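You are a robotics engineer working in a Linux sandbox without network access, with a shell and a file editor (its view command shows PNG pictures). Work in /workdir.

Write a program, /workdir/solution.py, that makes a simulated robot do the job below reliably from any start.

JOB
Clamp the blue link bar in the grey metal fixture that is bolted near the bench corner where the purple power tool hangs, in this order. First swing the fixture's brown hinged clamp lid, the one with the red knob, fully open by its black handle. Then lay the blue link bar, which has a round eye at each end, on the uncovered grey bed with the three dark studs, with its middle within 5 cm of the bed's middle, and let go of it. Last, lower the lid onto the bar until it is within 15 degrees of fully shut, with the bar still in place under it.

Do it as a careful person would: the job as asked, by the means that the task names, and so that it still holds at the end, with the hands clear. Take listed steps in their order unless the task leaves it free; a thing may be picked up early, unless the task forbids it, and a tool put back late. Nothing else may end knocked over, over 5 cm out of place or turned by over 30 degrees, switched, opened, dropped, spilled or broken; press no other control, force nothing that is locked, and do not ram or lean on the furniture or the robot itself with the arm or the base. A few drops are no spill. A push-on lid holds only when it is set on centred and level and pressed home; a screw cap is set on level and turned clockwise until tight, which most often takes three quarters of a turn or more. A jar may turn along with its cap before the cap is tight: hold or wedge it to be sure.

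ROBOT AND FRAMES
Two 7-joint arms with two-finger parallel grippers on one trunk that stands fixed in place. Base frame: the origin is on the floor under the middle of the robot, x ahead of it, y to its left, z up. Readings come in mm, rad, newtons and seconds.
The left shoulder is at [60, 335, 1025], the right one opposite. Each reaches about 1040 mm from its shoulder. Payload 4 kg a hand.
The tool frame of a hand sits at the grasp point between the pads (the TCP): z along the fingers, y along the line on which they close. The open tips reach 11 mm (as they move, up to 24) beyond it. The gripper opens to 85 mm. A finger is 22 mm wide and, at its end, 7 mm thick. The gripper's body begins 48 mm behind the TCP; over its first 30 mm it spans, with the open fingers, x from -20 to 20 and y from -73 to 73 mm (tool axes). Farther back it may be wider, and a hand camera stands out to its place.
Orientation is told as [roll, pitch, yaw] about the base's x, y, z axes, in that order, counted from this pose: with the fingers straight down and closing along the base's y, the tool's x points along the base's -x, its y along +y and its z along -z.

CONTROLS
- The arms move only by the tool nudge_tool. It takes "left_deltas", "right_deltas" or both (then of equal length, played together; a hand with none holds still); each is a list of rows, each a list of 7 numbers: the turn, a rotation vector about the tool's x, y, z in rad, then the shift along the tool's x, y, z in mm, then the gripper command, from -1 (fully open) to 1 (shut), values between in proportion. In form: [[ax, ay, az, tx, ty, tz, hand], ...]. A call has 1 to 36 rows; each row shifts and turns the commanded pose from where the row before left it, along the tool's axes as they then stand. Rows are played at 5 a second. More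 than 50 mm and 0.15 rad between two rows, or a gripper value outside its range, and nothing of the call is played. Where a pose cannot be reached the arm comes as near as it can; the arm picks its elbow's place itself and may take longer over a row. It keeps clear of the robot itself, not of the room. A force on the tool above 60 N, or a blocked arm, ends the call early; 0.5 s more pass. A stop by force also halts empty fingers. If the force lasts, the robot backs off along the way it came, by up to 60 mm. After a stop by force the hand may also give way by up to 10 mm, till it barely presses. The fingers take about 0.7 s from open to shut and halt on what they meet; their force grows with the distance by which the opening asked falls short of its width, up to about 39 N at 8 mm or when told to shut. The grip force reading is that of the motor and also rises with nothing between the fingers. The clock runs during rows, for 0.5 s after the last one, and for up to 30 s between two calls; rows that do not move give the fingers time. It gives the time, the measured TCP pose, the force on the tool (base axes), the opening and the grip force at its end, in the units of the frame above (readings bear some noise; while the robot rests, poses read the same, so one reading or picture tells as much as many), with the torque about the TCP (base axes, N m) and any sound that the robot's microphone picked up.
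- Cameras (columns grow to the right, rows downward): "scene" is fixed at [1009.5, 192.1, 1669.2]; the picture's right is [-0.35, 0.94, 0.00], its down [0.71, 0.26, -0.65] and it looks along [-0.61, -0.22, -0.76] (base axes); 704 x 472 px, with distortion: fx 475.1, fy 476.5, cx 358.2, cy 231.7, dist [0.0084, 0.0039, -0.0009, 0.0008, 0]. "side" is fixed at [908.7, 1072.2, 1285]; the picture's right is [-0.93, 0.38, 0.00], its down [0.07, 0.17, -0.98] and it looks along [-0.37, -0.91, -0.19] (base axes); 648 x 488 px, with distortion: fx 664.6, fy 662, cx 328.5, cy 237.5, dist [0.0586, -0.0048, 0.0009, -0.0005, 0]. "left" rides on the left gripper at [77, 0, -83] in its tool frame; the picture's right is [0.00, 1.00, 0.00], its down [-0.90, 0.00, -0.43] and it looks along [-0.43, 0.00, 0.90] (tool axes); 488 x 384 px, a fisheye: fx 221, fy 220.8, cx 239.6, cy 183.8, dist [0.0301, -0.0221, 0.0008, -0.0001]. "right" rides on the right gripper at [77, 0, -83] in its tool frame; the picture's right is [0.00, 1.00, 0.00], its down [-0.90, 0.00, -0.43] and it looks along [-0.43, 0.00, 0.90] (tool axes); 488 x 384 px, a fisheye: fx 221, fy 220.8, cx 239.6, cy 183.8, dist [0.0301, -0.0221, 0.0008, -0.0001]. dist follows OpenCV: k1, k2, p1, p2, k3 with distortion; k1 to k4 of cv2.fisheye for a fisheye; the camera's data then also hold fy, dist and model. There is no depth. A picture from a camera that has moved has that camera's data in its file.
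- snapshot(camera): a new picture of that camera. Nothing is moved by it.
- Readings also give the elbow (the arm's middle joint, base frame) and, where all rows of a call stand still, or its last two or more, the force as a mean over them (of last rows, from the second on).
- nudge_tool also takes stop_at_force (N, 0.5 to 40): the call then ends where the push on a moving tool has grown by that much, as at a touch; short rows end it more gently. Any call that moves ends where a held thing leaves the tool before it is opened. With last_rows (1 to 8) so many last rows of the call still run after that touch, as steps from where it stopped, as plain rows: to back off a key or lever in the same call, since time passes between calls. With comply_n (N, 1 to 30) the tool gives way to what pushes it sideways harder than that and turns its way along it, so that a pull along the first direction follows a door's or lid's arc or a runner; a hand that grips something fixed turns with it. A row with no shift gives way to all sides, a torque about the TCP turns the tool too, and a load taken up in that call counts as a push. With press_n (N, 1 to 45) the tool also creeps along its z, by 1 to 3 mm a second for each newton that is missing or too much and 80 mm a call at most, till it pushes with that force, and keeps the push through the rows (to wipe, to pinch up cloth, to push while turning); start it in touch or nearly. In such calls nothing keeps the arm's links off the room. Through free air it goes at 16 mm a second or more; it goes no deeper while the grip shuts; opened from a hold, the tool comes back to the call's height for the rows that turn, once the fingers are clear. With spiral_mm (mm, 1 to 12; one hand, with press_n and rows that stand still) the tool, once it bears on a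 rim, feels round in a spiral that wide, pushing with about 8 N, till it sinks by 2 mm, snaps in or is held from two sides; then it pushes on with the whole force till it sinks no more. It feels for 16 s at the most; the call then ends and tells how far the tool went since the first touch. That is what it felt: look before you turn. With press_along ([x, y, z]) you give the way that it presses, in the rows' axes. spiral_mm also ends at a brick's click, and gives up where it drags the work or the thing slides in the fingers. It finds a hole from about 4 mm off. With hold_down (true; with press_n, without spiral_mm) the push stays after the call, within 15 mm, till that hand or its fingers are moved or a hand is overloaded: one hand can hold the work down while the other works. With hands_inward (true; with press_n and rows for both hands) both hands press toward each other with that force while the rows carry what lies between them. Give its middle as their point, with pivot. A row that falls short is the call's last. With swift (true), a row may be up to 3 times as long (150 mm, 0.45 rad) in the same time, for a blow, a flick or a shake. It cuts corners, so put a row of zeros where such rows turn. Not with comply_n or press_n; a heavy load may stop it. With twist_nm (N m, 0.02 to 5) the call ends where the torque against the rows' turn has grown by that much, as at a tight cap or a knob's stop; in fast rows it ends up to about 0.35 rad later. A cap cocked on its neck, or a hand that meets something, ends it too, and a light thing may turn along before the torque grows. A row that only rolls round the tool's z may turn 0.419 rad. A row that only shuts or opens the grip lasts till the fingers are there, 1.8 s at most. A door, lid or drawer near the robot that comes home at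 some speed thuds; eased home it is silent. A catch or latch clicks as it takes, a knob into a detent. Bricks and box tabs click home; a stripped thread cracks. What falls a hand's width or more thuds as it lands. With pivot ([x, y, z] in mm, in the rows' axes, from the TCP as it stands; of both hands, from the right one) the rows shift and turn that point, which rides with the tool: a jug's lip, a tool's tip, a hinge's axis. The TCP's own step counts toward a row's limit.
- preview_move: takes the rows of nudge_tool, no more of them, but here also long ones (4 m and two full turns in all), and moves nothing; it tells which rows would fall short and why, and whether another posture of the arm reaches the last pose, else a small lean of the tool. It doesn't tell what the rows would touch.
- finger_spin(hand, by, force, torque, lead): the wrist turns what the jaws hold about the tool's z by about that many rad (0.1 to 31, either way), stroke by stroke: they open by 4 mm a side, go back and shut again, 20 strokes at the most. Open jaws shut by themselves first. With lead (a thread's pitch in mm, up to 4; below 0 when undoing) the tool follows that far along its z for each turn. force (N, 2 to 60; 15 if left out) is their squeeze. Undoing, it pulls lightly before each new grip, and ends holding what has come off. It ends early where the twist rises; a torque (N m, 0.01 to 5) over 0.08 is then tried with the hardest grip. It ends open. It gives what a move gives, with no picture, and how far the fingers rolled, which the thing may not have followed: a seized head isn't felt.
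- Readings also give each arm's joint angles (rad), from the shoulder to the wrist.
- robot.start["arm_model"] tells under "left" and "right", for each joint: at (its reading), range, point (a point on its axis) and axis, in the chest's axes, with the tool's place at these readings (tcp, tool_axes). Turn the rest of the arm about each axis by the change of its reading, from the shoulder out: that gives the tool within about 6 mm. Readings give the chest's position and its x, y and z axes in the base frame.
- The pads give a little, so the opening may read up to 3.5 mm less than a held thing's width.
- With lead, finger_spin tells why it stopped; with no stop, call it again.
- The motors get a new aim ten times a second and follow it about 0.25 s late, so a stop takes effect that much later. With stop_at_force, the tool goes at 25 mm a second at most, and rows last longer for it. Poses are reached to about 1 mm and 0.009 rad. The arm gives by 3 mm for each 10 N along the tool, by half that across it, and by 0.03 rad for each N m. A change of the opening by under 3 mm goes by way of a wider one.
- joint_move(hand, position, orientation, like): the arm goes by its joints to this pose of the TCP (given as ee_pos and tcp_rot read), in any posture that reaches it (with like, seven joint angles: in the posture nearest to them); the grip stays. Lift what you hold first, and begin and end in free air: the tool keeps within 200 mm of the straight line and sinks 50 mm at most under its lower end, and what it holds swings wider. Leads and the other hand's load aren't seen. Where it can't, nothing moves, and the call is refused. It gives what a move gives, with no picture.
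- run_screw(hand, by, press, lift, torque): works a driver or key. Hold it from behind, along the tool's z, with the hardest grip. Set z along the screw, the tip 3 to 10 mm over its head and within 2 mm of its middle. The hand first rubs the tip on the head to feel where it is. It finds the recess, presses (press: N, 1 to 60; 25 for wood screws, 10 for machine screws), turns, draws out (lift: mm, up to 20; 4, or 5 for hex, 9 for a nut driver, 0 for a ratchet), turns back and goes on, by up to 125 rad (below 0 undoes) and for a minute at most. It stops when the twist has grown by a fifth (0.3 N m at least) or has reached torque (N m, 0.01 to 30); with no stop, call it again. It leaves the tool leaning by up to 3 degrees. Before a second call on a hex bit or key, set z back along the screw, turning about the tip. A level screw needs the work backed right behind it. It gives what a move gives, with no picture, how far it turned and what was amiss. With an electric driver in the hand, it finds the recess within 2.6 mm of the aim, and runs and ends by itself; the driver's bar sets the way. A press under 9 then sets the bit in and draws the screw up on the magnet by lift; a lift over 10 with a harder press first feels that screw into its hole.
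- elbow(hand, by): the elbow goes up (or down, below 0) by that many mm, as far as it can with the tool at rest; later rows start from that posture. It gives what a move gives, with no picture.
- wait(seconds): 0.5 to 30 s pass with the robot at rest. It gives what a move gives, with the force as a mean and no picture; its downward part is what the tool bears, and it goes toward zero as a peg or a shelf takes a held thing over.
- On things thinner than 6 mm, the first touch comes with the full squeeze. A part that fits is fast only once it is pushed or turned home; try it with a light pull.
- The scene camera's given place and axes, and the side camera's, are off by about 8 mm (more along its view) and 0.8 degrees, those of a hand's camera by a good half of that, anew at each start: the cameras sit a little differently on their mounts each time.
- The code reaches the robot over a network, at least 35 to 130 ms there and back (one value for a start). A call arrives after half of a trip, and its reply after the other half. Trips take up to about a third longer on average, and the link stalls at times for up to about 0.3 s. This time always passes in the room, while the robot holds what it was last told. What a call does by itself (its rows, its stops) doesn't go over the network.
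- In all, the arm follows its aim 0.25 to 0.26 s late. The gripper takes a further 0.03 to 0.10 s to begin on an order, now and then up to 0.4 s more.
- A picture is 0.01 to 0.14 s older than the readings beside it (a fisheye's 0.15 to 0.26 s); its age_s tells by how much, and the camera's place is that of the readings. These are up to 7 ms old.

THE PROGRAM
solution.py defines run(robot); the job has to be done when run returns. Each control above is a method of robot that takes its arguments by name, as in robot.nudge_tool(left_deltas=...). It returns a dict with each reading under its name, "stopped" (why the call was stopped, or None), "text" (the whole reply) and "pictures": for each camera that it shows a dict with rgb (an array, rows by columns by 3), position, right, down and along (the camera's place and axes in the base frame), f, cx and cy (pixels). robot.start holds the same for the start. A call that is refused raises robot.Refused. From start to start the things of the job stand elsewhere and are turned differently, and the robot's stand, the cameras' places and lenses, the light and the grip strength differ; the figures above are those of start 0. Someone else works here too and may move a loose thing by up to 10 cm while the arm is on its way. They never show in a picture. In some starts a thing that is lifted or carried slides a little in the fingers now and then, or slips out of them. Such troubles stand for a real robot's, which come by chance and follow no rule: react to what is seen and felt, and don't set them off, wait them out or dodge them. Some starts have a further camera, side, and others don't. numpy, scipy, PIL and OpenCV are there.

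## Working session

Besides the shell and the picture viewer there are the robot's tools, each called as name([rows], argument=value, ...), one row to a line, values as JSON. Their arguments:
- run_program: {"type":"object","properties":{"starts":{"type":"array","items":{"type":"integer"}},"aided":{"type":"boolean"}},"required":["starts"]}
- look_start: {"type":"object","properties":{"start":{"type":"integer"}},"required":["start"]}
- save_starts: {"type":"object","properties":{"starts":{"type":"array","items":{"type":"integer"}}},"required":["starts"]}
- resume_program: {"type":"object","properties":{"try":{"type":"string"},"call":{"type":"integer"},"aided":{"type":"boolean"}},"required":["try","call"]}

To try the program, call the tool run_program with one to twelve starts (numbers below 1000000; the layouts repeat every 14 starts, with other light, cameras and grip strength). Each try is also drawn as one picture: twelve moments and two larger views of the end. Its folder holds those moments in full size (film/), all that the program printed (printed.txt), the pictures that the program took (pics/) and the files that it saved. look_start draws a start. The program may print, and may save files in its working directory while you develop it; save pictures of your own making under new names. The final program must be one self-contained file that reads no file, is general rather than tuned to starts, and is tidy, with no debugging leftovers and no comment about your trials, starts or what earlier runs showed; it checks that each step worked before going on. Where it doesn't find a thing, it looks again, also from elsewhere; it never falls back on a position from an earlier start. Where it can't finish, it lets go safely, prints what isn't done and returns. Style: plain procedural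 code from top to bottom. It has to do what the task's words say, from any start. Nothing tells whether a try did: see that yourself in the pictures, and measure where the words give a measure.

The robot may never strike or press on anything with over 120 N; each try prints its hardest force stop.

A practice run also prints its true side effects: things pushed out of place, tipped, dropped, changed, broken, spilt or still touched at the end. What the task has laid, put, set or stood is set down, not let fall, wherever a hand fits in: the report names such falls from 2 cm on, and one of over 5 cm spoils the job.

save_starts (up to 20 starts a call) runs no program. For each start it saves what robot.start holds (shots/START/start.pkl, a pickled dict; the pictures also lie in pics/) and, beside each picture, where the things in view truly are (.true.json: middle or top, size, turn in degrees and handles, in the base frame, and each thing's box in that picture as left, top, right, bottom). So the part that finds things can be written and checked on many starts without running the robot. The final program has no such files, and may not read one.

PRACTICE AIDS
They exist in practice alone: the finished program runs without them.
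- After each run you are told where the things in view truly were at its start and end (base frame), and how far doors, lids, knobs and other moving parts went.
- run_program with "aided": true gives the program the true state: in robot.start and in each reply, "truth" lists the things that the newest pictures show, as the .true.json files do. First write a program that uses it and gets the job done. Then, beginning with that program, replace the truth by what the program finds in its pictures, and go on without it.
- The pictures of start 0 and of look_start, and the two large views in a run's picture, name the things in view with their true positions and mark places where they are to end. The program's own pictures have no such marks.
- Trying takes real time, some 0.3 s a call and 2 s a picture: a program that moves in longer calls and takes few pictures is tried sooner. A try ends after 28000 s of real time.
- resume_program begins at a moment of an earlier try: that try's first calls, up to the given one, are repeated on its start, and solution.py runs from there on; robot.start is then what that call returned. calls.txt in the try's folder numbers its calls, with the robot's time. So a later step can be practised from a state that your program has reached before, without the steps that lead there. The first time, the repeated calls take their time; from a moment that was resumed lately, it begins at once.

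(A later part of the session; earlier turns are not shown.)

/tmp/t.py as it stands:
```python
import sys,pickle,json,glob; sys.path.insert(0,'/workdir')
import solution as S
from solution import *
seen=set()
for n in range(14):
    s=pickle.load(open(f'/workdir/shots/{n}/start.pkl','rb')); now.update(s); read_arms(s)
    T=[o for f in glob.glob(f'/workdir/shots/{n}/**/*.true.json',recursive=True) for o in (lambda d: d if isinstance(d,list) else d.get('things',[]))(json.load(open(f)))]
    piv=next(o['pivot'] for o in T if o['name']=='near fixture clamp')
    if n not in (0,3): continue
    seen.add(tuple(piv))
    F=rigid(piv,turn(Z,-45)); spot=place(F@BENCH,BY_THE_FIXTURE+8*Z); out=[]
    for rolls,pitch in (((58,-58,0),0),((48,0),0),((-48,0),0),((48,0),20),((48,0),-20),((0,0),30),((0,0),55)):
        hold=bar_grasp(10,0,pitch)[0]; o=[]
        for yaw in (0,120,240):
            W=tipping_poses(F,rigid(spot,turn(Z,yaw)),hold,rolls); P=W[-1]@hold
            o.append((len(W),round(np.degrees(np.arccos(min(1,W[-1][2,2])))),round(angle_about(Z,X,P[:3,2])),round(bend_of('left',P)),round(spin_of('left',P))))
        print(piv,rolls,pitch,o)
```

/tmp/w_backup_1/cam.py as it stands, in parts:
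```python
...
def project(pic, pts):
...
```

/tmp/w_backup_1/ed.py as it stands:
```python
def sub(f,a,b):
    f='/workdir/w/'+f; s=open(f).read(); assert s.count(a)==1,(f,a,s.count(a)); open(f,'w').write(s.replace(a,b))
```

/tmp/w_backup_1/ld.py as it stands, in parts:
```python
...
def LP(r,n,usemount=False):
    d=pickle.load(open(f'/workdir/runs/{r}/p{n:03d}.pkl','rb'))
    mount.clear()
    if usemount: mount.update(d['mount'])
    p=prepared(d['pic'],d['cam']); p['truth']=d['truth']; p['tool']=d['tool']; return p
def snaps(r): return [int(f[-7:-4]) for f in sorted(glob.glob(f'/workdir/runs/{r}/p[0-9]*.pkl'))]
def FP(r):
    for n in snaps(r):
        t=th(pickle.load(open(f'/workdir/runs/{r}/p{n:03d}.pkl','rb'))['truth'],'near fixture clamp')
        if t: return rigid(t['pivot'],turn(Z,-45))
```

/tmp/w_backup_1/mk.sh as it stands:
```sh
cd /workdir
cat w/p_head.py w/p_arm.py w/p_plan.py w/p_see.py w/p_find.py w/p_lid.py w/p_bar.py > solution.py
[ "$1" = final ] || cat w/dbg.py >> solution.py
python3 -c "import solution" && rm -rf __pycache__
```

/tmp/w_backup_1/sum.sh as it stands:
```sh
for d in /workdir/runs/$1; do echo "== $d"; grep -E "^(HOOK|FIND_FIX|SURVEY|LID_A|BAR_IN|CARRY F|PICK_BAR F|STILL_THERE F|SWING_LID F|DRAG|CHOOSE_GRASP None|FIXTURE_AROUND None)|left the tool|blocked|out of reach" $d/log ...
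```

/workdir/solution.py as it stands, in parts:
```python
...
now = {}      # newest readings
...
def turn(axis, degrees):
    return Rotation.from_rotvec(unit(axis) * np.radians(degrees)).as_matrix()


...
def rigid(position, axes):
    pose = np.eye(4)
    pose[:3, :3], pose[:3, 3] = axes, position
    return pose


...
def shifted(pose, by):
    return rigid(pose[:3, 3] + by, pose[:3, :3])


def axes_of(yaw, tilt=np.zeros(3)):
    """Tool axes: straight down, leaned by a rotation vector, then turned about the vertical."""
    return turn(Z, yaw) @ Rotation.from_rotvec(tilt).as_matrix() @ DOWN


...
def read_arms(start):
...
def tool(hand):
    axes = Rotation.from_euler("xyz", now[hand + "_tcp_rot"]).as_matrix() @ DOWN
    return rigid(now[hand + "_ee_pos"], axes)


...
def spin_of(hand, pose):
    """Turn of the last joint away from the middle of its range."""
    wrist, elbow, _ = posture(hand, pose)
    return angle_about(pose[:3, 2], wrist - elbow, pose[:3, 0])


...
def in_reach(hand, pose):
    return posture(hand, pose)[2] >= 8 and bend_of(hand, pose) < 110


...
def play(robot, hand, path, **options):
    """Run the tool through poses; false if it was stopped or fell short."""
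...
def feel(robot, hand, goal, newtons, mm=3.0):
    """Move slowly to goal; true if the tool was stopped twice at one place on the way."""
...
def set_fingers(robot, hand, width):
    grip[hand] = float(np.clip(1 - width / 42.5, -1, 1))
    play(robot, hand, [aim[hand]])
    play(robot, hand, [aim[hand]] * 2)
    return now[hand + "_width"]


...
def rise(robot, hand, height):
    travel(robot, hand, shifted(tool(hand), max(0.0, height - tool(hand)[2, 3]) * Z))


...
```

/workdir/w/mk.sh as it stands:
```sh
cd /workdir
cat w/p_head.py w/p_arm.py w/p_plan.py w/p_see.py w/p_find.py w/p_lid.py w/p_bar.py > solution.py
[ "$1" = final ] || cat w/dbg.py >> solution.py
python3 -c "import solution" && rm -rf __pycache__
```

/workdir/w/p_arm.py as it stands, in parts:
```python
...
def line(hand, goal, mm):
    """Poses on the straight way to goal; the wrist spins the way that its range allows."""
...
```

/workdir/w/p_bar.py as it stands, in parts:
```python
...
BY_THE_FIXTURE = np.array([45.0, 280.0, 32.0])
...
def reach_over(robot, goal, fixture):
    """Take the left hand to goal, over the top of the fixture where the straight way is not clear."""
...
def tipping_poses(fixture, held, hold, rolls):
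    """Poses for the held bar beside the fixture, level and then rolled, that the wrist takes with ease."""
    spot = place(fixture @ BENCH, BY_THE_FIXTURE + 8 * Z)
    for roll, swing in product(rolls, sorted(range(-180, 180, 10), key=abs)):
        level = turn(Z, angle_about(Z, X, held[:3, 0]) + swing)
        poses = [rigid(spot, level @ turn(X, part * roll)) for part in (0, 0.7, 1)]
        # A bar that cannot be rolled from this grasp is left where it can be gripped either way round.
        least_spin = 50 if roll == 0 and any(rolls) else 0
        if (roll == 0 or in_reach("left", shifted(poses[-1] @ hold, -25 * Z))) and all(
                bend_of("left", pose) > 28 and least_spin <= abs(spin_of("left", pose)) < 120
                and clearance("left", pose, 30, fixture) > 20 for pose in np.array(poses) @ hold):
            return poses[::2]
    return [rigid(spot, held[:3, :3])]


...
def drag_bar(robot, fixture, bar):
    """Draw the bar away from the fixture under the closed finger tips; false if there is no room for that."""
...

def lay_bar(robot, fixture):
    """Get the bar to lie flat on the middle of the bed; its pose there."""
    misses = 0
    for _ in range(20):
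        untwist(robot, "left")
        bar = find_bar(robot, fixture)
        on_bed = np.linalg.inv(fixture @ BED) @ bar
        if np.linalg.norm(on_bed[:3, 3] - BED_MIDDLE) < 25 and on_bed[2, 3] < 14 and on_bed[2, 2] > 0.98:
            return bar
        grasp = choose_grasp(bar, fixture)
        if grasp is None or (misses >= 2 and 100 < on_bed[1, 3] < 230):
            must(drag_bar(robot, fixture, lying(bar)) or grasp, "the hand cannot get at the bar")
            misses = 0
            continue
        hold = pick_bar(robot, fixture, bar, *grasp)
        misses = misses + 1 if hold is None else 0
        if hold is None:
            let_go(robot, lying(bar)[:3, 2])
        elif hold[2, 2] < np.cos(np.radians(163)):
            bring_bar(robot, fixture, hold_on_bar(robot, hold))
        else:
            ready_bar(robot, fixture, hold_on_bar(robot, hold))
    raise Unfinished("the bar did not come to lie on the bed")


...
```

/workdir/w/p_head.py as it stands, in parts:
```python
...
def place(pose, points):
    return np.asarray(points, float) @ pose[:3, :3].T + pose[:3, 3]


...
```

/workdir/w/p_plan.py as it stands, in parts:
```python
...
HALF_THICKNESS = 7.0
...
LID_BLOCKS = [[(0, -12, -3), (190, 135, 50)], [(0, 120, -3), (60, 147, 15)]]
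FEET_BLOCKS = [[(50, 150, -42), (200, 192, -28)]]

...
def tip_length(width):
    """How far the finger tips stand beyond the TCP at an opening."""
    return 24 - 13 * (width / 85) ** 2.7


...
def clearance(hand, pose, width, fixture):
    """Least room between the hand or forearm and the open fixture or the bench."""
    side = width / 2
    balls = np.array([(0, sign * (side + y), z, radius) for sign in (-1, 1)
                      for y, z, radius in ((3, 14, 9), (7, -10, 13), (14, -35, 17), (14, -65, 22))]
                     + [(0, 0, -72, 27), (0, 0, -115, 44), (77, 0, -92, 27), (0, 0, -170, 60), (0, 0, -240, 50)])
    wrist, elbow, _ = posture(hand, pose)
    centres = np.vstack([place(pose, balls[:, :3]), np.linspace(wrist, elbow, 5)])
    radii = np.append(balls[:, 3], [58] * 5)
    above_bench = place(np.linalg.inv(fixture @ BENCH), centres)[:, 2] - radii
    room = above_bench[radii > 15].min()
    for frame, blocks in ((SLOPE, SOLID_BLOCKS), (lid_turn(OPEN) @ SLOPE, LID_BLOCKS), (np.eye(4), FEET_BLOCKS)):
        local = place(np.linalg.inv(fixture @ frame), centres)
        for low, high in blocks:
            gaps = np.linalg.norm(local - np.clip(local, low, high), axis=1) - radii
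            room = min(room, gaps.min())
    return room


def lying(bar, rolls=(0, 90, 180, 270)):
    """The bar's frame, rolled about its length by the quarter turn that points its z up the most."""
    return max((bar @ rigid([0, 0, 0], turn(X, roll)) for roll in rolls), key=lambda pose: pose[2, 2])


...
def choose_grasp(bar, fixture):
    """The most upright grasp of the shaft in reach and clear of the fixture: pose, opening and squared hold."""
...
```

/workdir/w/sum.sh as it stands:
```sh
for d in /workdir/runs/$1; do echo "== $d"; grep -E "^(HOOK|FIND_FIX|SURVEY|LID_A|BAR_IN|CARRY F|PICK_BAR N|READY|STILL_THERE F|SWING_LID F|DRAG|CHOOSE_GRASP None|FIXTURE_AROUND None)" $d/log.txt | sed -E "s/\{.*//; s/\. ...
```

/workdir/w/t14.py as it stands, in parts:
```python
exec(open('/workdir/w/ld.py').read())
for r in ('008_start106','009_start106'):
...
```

resume_program(try="012_start5", call=596, aided=true)

```text
start 5: the program ran to its end; ended at 918 s after 5 calls; force stops 2, the hardest at 68 N; side effects: none; picture: runs/013_start5/film.png
truly, at the start (base frame, mm): near fixture clamp middle [589.0, -75.0, 988.0], turned to -0.0 degrees (shut 0.0, open 95.0); link arm middle [731.0, 81.0, 907.0], turned 137.0 degrees; near fixture middle [641.0, -85.0, 970.0], turned -45.0 degrees; purple nutrunner bit middle [316.0, -244.0, 889.0], turned to 0.0 degrees (shut 0.0, open 360.0); near fixture swing stop middle [747.0, -59.0, 1043.0], turned to -90.0 degrees (shut -90.0, open 0.0); angle nutrunner middle [471.0, -400.0, 826.0], turned -45.0 degrees; sensor lead middle [729.0, -163.0, 931.0]; purple nutrunner trigger middle [558.0, -487.0, 857.0], turned to -0.0 degrees (shut 0.0, open 8.0)
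truly, at the end (base frame, mm): near fixture clamp middle [509.0, 5.0, 999.0], turned to 95.0 degrees (shut 0.0, open 95.0); link arm middle [630.0, -100.0, 982.0], turned 37.0 degrees; near fixture middle [641.0, -85.0, 970.0], turned -45.0 degrees; near fixture swing stop middle [747.0, -59.0, 1043.0], turned to -90.0 degrees (shut -90.0, open 0.0); blue link arm bush middle [661.0, -71.0, 996.0], slid to 0.0 (shut 0.0, open 10.0); round sensor connector middle [883.0, 83.0, 907.0], turned -45.0 degrees; sensor lead middle [729.0, -163.0, 931.0]; purple nutrunner bit middle [316.0, -244.0, 889.0], turned to 0.0 degrees (shut 0.0, open 360.0); red tag middle [812.0, 327.0, 879.0], turned -45.0 degrees; black sensor bracket middle [879.0, -206.0, 1003.0], turned -45.0 degrees; angle nutrunner middle [471.0, -400.0, 826.0], turned -45.0 degrees; purple nutrunner trigger middle [558.0, -487.0, 857.0], turned to -0.0 degrees (shut 0.0, open 8.0)
truly, parts that move: near fixture clamp turns from 0 (shut) to 95 (open) degrees: -0 at the start, -0 to 95 on the way, 95 at the end; purple nutrunner bit turns from 0 (shut) to 360 (open) degrees: 0 at the start, 0 to 0 on the way, 0 at the end; near fixture swing stop turns from -90 (shut) to 0 (open) degrees: -90 at the start, -90 to -89.1 on the way, -90 at the end; purple nutrunner trigger turns from 0 (shut) to 8 (open) degrees: -0 at the start, -0 to -0 on the way, -0 at the end; blue link arm bush slides from 0 (shut) to 10 (open) mm: 0 at the start, 0 to 0 on the way, 0 at the end
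J [  29.   70.  133.    8. -143.  105.  -73.]
  #2 l7 t903.9 p[704.2, -33.4, 1189.3] F[-1.0, -0.2, 0.1] w21.4 j[-142, 102, -73]  ['stops so far: 3, the hardest at 68 N']
  #3 l1 t904.6 p[701.5, -34.1, 1199.3] F[-0.3, 0.3, -0.3] w21.4 j[-141, 105, -68]  ['stops so far: 3, the hardest at 68 N']
JOINT_MOVE [-17.  -5. -14.  83.  -1. 102.  92.] None
J [-17.  -5. -14.  83.  -1. 102.  92.] [330.1, 330.0, 1200.4] , -0.01, 0.01]
right_width: 60.5
right_gripper_force: 0.0
right_joint angles: [0.361, -0.162, 0.213, 1.518, 0.082, 1.742, 1.431]
right_elbow: [-3.5, -360.1, 1440.0]
chest position: [0.1, 0.1, 1024.9]
chest axes: [[1.0, 0.0, 0.0], [0.0, 1.0, 0.0], [0.0, 0.0, 1.0]]
stops so far: 3, the hardest at 68 N
  #5 l15 t917.6 p[697.4, 97.8, 1098.0] F[0.6, -1.0, 0.1] w21.4 j[23, 100, 111]  ['stops so far: 3, the hardest at 68 N']
True
```

```bash
cd /workdir; cat > /tmp/e.py <<'EOF'
exec(open('/workdir/w/ed.py').read())
sub('p_bar.py','''        if in_reach("left", shifted(poses[-1] @ hold, -25 * Z)) and all(''','''        if (roll == 0 or in_reach("left", shifted(poses[-1] @ hold, -25 * Z))) and all(''')
EOF
python3 /tmp/e.py; bash w/mk.sh; python3 /tmp/t.py | head -3; (echo "SCEN=[0.7,1.4,0.95,1.9]"; cat w/hook.py) >> solution.py; python3 -c "import solution"; rm -rf __pycache__; sed -n '/^def pick_bar/,/^def drag_bar/p' w/p_bar.py
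```

```text
[506.0, -71.0, 942.0] (58, -58, 0) 0 [(2, 58, -50, 38, 37), (2, 58, -100, 98, 12), (2, 58, -50, 38, 37)]
[506.0, -71.0, 942.0] (48, 0) 0 [(2, 48, -50, 33, 7), (2, 48, -100, 96, 8), (2, 48, -50, 33, 7)]
[506.0, -71.0, 942.0] (-48, 0) 0 [(2, 0, 0, 109, -110), (2, 0, 0, 109, 51), (2, 0, 0, 109, -80)]
def pick_bar(robot, fixture, bar, pose, width, hold):
    """Grip the bar at pose and lift it clear; the tool's pose in its frame, or None if it moved or was missed."""
    up = lying(bar)[:3, 2]
    above, near = approach(pose, up)
    set_fingers(robot, "left", width)
    if not (reach_over(robot, above, fixture) and still_there(robot, bar)
            and travel(robot, "left", near, 12) and still_there(robot, bar)):
        return None
    # A flat bar is taken as low as the tips get; a rolled one by their very ends, so that it can tip off them.
    if feel(robot, "left", shifted(pose, (-12 if bar[:3, 2] @ up > 0.5 else 2) * up), 4):
        # The tips reach farther as they close.
        back = 2 - (pose[:3, 2] @ up) * (tip_length(20) - tip_length(width))
        play(robot, "left", [shifted(aim["left"], back * up)])
    higher = (tool("left")[:3, 3] - pose[:3, 3]) @ up
    if higher > 9 or not still_there(robot, bar):
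        return None
    set_fingers(robot, "left", 0)
    lifted = shifted(tool("left"), 25 * up)
    _, y, z = place(np.linalg.inv(fixture), bar[:3, 3] + 25 * up)
    clear = shifted(lifted, max(0, 255 - y) * fixture[:3, 1] if beside(fixture, bar) else max(0, 75 - z) * Z)
    if not (holding() and carry(robot, np.eye(4), [lifted, clear])):
        return None
    # The shaft is wider than it is thick, so the opening tells which of its faces the pads have squared.
    squared = lying(bar, (0, 180) if now["left_width"] > 15.7 else (90, 270))
    return np.linalg.inv(bar) @ squared @ shifted(hold, higher * Z)


def hold_on_bar(robot, expected):
    """The tool's pose in the frame of the held bar, as the hand camera shows it."""
    contrast, bar = fit_bar([take(robot, "left")], tool("left") @ np.linalg.inv(expected), [8, 1, 2, 0, 4, 1])
    return np.linalg.inv(bar) @ tool("left") if contrast > 0.3 else expected


def carry(robot, hold, poses, mm=20.0):
    """Lead the held bar through poses; false if it is lost or meets something."""
    return all(travel(robot, "left", pose @ hold, mm) and holding() for pose in poses)


def let_go(robot, up):
    """Open the left hand and draw it back; a thing that it holds is first lowered until it rests."""
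    if holding():
        feel(robot, "left", shifted(tool("left"), -150 * up), 6)
    if grip["left"] == 1:
        set_fingers(robot, "left", now["left_width"] + 12 - 6 * abs(tool("left")[:3, 1] @ up))
    travel(robot, "left", shifted(tool("left"), -40 * tool("left")[:3, 2]), 8)


def bring_bar(robot, fixture, hold):
    """Carry the bar, held upright, low over the bench and set it down on the bed."""
    way = [OVER_BED]
    if beside(fixture, tool("left") @ np.linalg.inv(hold)):
        way = [BENCH @ rigid(BY_THE_FIXTURE, CROSSWISE), GATE, OVER_EDGE, OVER_BED]
    if carry(robot, hold, [fixture @ pose for pose in way]):
        carry(robot, hold_on_bar(robot, hold), [fixture @ OVER_BED], 8)
    let_go(robot, (fixture @ BED)[:3, 2])


def tipping_poses(fixture, held, hold, rolls):
    """Poses for the held bar beside the fixture, level and then rolled, that the wrist takes with ease."""
    spot = place(fixture @ BENCH, BY_THE_FIXTURE + 8 * Z)
    for roll, swing in product(rolls, sorted(range(-180, 180, 10), key=abs)):
        level = turn(Z, angle_about(Z, X, held[:3, 0]) + swing)
        poses = [rigid(spot, level @ turn(X, part * roll)) for part in (0, 0.7, 1)]
        # A bar that cannot be rolled from this grasp is left where it can be gripped either way round.
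        least_spin = 50 if roll == 0 and any(rolls) else 0
        if (roll == 0 or in_reach("left", shifted(poses[-1] @ hold, -25 * Z))) and all(
                bend_of("left", pose) > 28 and least_spin <= abs(spin_of("left", pose)) < 120
                and clearance("left", pose, 30, fixture) > 20 for pose in np.array(poses) @ hold):
            return poses[::2]
    return [rigid(spot, held[:3, :3])]


def ready_bar(robot, fixture, hold):
    """Set the held bar down beside the fixture for an upright grasp, rolled so that it tips toward lying flat."""
    bar = tool("left") @ np.linalg.inv(hold)
    held = lying(bar)
    hold = np.linalg.inv(held) @ tool("left")
    quarters = round(angle_about(bar[:3, 0], bar[:3, 2], held[:3, 2]) / 90)
    way = tipping_poses(fixture, held, hold, (58, -58, 0) if abs(quarters) == 2 else (48 * quarters, 0))
    if not beside(fixture, held):
        way = [shifted(held, 25 * Z), rigid(way[0][:3, 3] + 100 * Z, held[:3, :3]), *way]
    carry(robot, hold, way)
    let_go(robot, Z)


def drag_bar(robot, fixture, bar):
```

run_program(starts=[5,3], aided=true)

```text
start 5: the program ran to its end; ended at 408 s after 299 calls; force stops 0; side effects: none; picture: runs/014_start5/film.png
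truly, at the start (base frame, mm): near fixture clamp middle [589.0, -75.0, 988.0], turned to -0.0 degrees (shut 0.0, open 95.0); link arm middle [731.0, 81.0, 907.0], turned 137.0 degrees; near fixture middle [641.0, -85.0, 970.0], turned -45.0 degrees; purple nutrunner bit middle [316.0, -244.0, 889.0], turned to 0.0 degrees (shut 0.0, open 360.0); near fixture swing stop middle [747.0, -59.0, 1043.0], turned to -90.0 degrees (shut -90.0, open 0.0); angle nutrunner middle [471.0, -400.0, 826.0], turned -45.0 degrees; sensor lead middle [729.0, -163.0, 931.0]; purple nutrunner trigger middle [558.0, -487.0, 857.0], turned to -0.0 degrees (shut 0.0, open 8.0)
truly, at the end (base frame, mm): near fixture clamp middle [509.0, 5.0, 999.0], turned to 95.0 degrees (shut 0.0, open 95.0); link arm middle [668.0, 5.0, 914.0], turned 5.0 degrees; near fixture middle [641.0, -85.0, 970.0], turned -45.0 degrees; near fixture swing stop middle [747.0, -59.0, 1043.0], turned to -90.0 degrees (shut -90.0, open 0.0); blue link arm bush middle [710.0, 21.0, 917.0], slid to 0.0 (shut 0.0, open 10.0); purple nutrunner bit middle [316.0, -244.0, 889.0], turned to 0.0 degrees (shut 0.0, open 360.0); sensor lead middle [729.0, -163.0, 931.0]; round sensor connector middle [883.0, 83.0, 907.0], turned -45.0 degrees; angle nutrunner middle [471.0, -400.0, 826.0], turned -45.0 degrees; black sensor bracket middle [879.0, -206.0, 1003.0], turned -45.0 degrees; purple nutrunner trigger middle [558.0, -487.0, 857.0], turned to -0.0 degrees (shut 0.0, open 8.0); red tag middle [812.0, 327.0, 879.0], turned -45.0 degrees
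truly, parts that move: near fixture clamp turns from 0 (shut) to 95 (open) degrees: -0 at the start, -0 to 95 on the way, 95 at the end; purple nutrunner bit turns from 0 (shut) to 360 (open) degrees: 0 at the start, 0 to 0 on the way, 0 at the end; near fixture swing stop turns from -90 (shut) to 0 (open) degrees: -90 at the start, -90 to -90 on the way, -90 at the end; purple nutrunner trigger turns from 0 (shut) to 8 (open) degrees: -0 at the start, -0 to -0 on the way, -0 at the end; blue link arm bush slides from 0 (shut) to 10 (open) mm: 0 at the start, 0 to 0 on the way, 0 at the end
Not done: laying the bar on the bed, lowering the lid onto the bar (the hand cannot get at the bar).

start 3: the program ran to its end; ended at 797 s after 587 calls; force stops 0; side effects: none; picture: runs/014_start3/film.png
truly, at the start (base frame, mm): near fixture clamp middle [483.0, -40.0, 988.0], turned to -0.0 degrees (shut 0.0, open 95.0); link arm middle [818.0, 307.0, 907.0], turned 72.0 degrees; near fixture middle [535.0, -50.0, 970.0], turned -45.0 degrees; near fixture swing stop middle [641.0, -24.0, 1043.0], turned to -90.0 degrees (shut -90.0, open 0.0); purple nutrunner bit middle [210.0, -209.0, 889.0], turned to 0.0 degrees (shut 0.0, open 360.0); sensor lead middle [623.0, -128.0, 931.0]; red tag middle [706.0, 362.0, 879.0], turned -45.0 degrees
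truly, at the end (base frame, mm): near fixture clamp middle [481.0, -38.0, 991.0], turned to 2.9 degrees (shut 0.0, open 95.0); link arm middle [534.0, -55.0, 981.0], turned 45.0 degrees; near fixture middle [535.0, -50.0, 970.0], turned -45.0 degrees; purple nutrunner bit middle [210.0, -209.0, 889.0], turned to 0.0 degrees (shut 0.0, open 360.0); angle nutrunner middle [365.0, -365.0, 826.0], turned -45.0 degrees; purple nutrunner trigger middle [452.0, -452.0, 857.0], turned to -0.0 degrees (shut 0.0, open 8.0); blue link arm bush middle [561.0, -21.0, 993.0], slid to 0.0 (shut 0.0, open 10.0); sensor lead middle [623.0, -128.0, 931.0]
truly, parts that move: near fixture clamp turns from 0 (shut) to 95 (open) degrees: -0 at the start, -0 to 95 on the way, 2.9 at the end; near fixture swing stop turns from -90 (shut) to 0 (open) degrees: -90 at the start, -90 to -90 on the way, -90 at the end; purple nutrunner bit turns from 0 (shut) to 360 (open) degrees: 0 at the start, 0 to 0 on the way, 0 at the end; purple nutrunner trigger turns from 0 (shut) to 8 (open) degrees: -0 at the start, -0 to -0 on the way, -0 at the end; blue link arm bush slides from 0 (shut) to 10 (open) mm: 0 at the start, 0 to 0 on the way, 0 at the end
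Done: the lid rests on the bar, about 3 degrees from fully shut.
```

```bash
cd /workdir; bash w/sum.sh '014_*'; grep "^DRAG_BAR" runs/014_start5/log.txt | head -3; awk '/HOOK drop 1.4/{f=1} f{print}' runs/014_start5/log.txt | grep -v "snap\|STILL" | sed -n '5,24p' | cut -c1-130
```

```text
== /workdir/runs/014_start3
FIND_FIXTURE [[398.4,-36.3,942.9] yaw-44.7 tilt0] TRUE [[400,-36,942]]
LID_ANGLE (96,pic) TRUE [95]
B yaw71.6 tilt0]F[57,539,-35] T 72,0]
B yaw44.6 tilt20]F[109,83,39] T 45,21]
HOOK drop 0.7 True [ 77. 112.  68.] -> [ 27. 189. -36.] 182 0
B yaw136.6 tilt0]F[29,190,-35] T 137,0]
B yaw44.8 tilt20]F[109,86,39] T 45,21]
HOOK recovered
HOOK drop 1.4 True [ 67. 179.  62.] -> [  9. 177. -29.] 103 90
B yaw58.2 tilt90]F[10,177,-27] T 58,90]
B yaw56.4 tilt0]F[42,279,-35] T 57,0]
B yaw44.2 tilt20]F[109,82,39] T 45,21]
HOOK recovered
HOOK drop 0.95 True [ 68. 122.  65.] -> [ 25. 145.  -6.] 96 96
B yaw49.8 tilt73.1]F[25,146,-5] T 51,96]
BAR_IN None T 51,90]
B yaw50.9 tilt89.8]F[50,276,-28] T 51,90]
BAR_IN None T 157,0]
B yaw156.6 tilt0]F[45,282,-35] T 157,0]
B yaw44.3 tilt20]F[109,86,39] T 45,21]
HOOK recovered
HOOK drop 1.9 True [ 68. 248.  60.] -> [ 76. 248. -36.] 56 0
B yaw11.3 tilt0]F[76,248,-35] T 11,0]
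B yaw44.7 tilt20]F[109,82,39] T 45,21]
HOOK recovered
LID_ANGLE (3,pic) TRUE [2.9]
slips 0 blocked 0 reach 0 leant 0
== /workdir/runs/014_start5
FIND_FIXTURE [[505.1,-72.5,942.9] yaw-44.7 tilt0] TRUE [[506,-71,942]]
LID_ANGLE (97,pic) TRUE [95]
B yaw137.2 tilt0]F[54,268,-35] T 137,0]
B yaw44.7 tilt20]F[108,86,39] T 45,21]
HOOK drop 0.7 True [ 77. 112.  68.] -> [ 30. 141.  -4.] 88 107
B yaw43.3 tilt74.1]F[30,140,-2] T 43,107]
CARRY False 
PICK_BAR None 
B yaw52.7 tilt72]F[25,152,-4] T 53,74]
B yaw37.7 tilt0]F[43,279,-35] T 37,0]
B yaw45.9 tilt20]F[108,86,39] T 46,21]
HOOK recovered
HOOK drop 1.4 True [ 67. 179.  62.] -> [ 62. 170. -29.] 50 90
B yaw5.3 tilt89.9]F[63,169,-26] T 5,90]
CHOOSE_GRASP None 
DRAG_BAR False 
HOOK FAILED the hand cannot get at the bar
slips 0 blocked 0 reach 0 leant 0
DRAG_BAR False 
  #292 l5 t392.3 p[-8.9, 177.1, 87.7] F[-0.4, 0.0, -0.3] w39.9 j[-23, 69, 19]  
BAR_IN [[668.5, 3.5, 916.8] yaw5.3 tilt89.9]F[63.0, 169.0, -26.0] TRUE [[668.0, 5.0, 914.0], 5.0, 90]
CHOOSE_GRASP None 
DRAG_BAR False 
HOOK FAILED the hand cannot get at the bar
  #295 l6 t403.5 p[-22.9, 185.6, 125.1] F[0.1, 0.1, -0.3] w39.9 j[-23, 74, 18]  
  #296 r1 t404.3 p[57.0, -305.8, 258.1] F[0.3, 0.2, 0.3] w59.9 j[1, 103, 89]  
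  #297 r2 t405.2 p[57.0, -305.8, 258.1] F[-0.6, -0.1, 0.4] w59.9 j[1, 103, 89]  
  #298 l5 t406.8 p[-23.8, 184.4, 257.7] F[0.0, 0.9, -0.2] w39.9 j[-23, 100, 8]  
  #299 r1 t407.5 p[57.0, -305.8, 258.1] F[0.3, 0.4, 0.7] w59.9 j[1, 103, 89]  
```

```bash
cd /workdir; cat > /tmp/v.py <<'EOF'
exec(open('/workdir/w/ld.py').read())
r='014_start5'; F=FP(r); S=snaps(r); print(S[-4:])
ims=[]
for n in (S[-3],S[-1]):
    p=LP(r,n,True)
    u,v=np.meshgrid(np.arange(-60,220,.5),np.arange(300,80,-.5))
    P=project(p,place(F,np.stack([u,v,u*0-36],-1))).astype(np.float32)
    im=cv2.remap(p['rgb'][:,:,::-1].copy(),P[...,0],P[...,1],cv2.INTER_CUBIC)
    for x in range(-50,220,50): cv2.line(im,((x+60)*2,0),((x+60)*2,440),(0,255,0),1); cv2.putText(im,str(x),((x+60)*2+2,12),0,.4,(0,0,255))
    for y in range(100,300,50): cv2.line(im,(0,(300-y)*2),(560,(300-y)*2),(0,255,0),1); cv2.putText(im,str(y),(2,(300-y)*2-2),0,.4,(0,0,255))
    ims.append(im); print(place(np.linalg.inv(F),p['pose'][:3,3]))
cv2.imwrite('w/o.png',np.hstack(ims))
EOF
python3 /tmp/v.py
```

```text
[285, 288, 291, 294]
[ 79.45 235.2  183.54]
[ 30.82 211.27 186.27]
```

View /workdir/w/o.png

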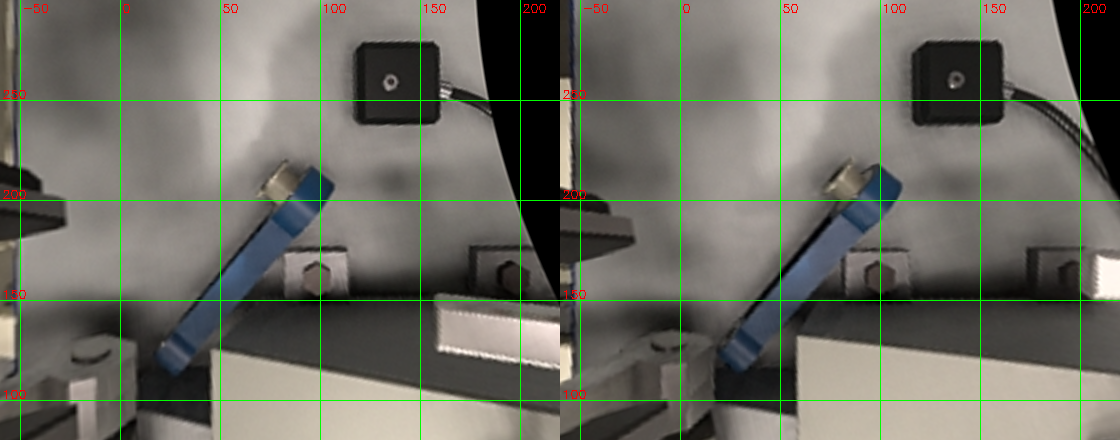

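```bash
cd /workdir; cat > /tmp/e.py <<'EOF'
exec(open('/workdir/w/ed.py').read())
sub('p_plan.py','FEET_BLOCKS = [[(50, 150, -42), (200, 192, -28)]]','LOW_BLOCKS = [[(80, 150, -42), (115, 178, -27)], [(173, 150, -42), (208, 178, -27)],\n              [(117, 238, -42), (160, 280, -20)]]')
sub('p_plan.py','(np.eye(4), FEET_BLOCKS)','(np.eye(4), LOW_BLOCKS)')
s=open('/workdir/w/p_bar.py').read()
a=s.index('def drag_bar'); b=s.index('def lay_bar')
s=s[:a]+'''def drag_bar(robot, fixture, bar):
    """Draw the bar toward free bench under the closed finger tips; false if there is no room for that."""
    choices = []
    for along, yaw, roll, pitch in product((0, -25, 20), range(0, 360, 30), (0, -15, -30), (0, -15, -30)):
        axes = turn(fixture[:3, 0], roll) @ turn(fixture[:3, 1], pitch) @ axes_of(yaw)
        pose = rigid(place(bar, [along, 0, HALF_THICKNESS]) - tip_length(0) * axes[:, 2], axes)
        if in_reach("left", shifted(pose, 50 * Z)) and abs(spin_of("left", pose)) < 140:
            room = min(clearance("left", shifted(pose, height * Z), 0, fixture) for height in (0, 25, 50))
            choices.append(((room > 0, min(room, 10) - abs(along) / 10 + roll / 5 + pitch / 5), pose))
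    (free, _), pose = max(choices, key=first, default=((False, 0), None))
    if not free:
        return False
    way = (place(fixture, BY_THE_FIXTURE) - bar[:3, 3]) * [1, 1, 0]
    set_fingers(robot, "left", 0)
    if reach_over(robot, shifted(pose, 30 * Z), fixture) and feel(robot, "left", shifted(pose, -12 * Z), 4):
        play(robot, "left", line("left", shifted(tool("left"), way / max(1, np.linalg.norm(way) / 60)), 4), press_n=7)
    rise(robot, "left", tool("left")[2, 3] + 50)
    set_fingers(robot, "left", 40)
    return True


'''+s[b:]
open('/workdir/w/p_bar.py','w').write(s)
sub('p_bar.py','(misses >= 2 and 100 < on_bed[1, 3] < 230)','(misses >= 2 and bar[2, 3] < fixture[2, 3] + 15)')
EOF
python3 /tmp/e.py; bash w/mk.sh final
cat > /tmp/t2.py <<'EOF'
import sys,pickle,time; sys.path.insert(0,'/workdir')
import solution as S
from solution import *
np.set_printoptions(precision=1,suppress=True)
s=pickle.load(open('/workdir/shots/5/start.pkl','rb')); now.update(s); read_arms(s)
class Stop(Exception): pass
def sf(*a): raise Stop
S.set_fingers=sf
def tryit(F,b):
    g=choose_grasp(b,F)
    if g is not None: return 'G'
    try: return 'd' if drag_bar(None,F,lying(b)) else '-'
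    except Stop: return 'd'
F=rigid([506,-71,942],turn(Z,-45))
t=time.time(); print(tryit(F,F@rigid([63,169,-28],turn(Z,50)@turn(X,90))),time.time()-t)
for piv in ([506,-71,942],[400,-36,942]):
  F=rigid(piv,turn(Z,-45))
  for v in (168,185,210,260):
    print(piv,v,[ ''.join(tryit(F,F@rigid([u,v,-35],turn(Z,y))) for y in ((0,180) if v<190 else (0,45,135,180))) for u in (-20,20,60,100,140,180)],round(time.time()-t))
EOF
python3 /tmp/t2.py; rm -rf __pycache__
```

```text
G 2.431389093399048
[506, -71, 942] 168 ['GG', 'dd', 'dd', 'dd', '--', '--'] 46
[506, -71, 942] 185 ['GG', 'GG', 'GG', 'GG', '--', '--'] 71
[506, -71, 942] 210 ['GGGG', 'GGGG', 'GGGG', 'GGGG', 'dGGd', 'ddGd'] 94
[506, -71, 942] 260 ['GGGG', 'GGGG', 'GGGG', 'GGGG', 'GGGG', 'GGGG'] 99
[400, -36, 942] 168 ['GG', 'dd', 'dd', 'dd', '--', '--'] 145
[400, -36, 942] 185 ['GG', 'GG', 'GG', 'GG', '--', '--'] 162
[400, -36, 942] 210 ['GGGG', 'GGGG', 'GGGG', 'GGGG', 'dGGd', 'dGGd'] 178
[400, -36, 942] 260 ['GGGG', 'GGGG', 'GGGG', 'GGGG', 'GGGG', 'GGGG'] 180
```

```bash
cd /workdir; bash w/mk.sh
```

```text
(no output)
```

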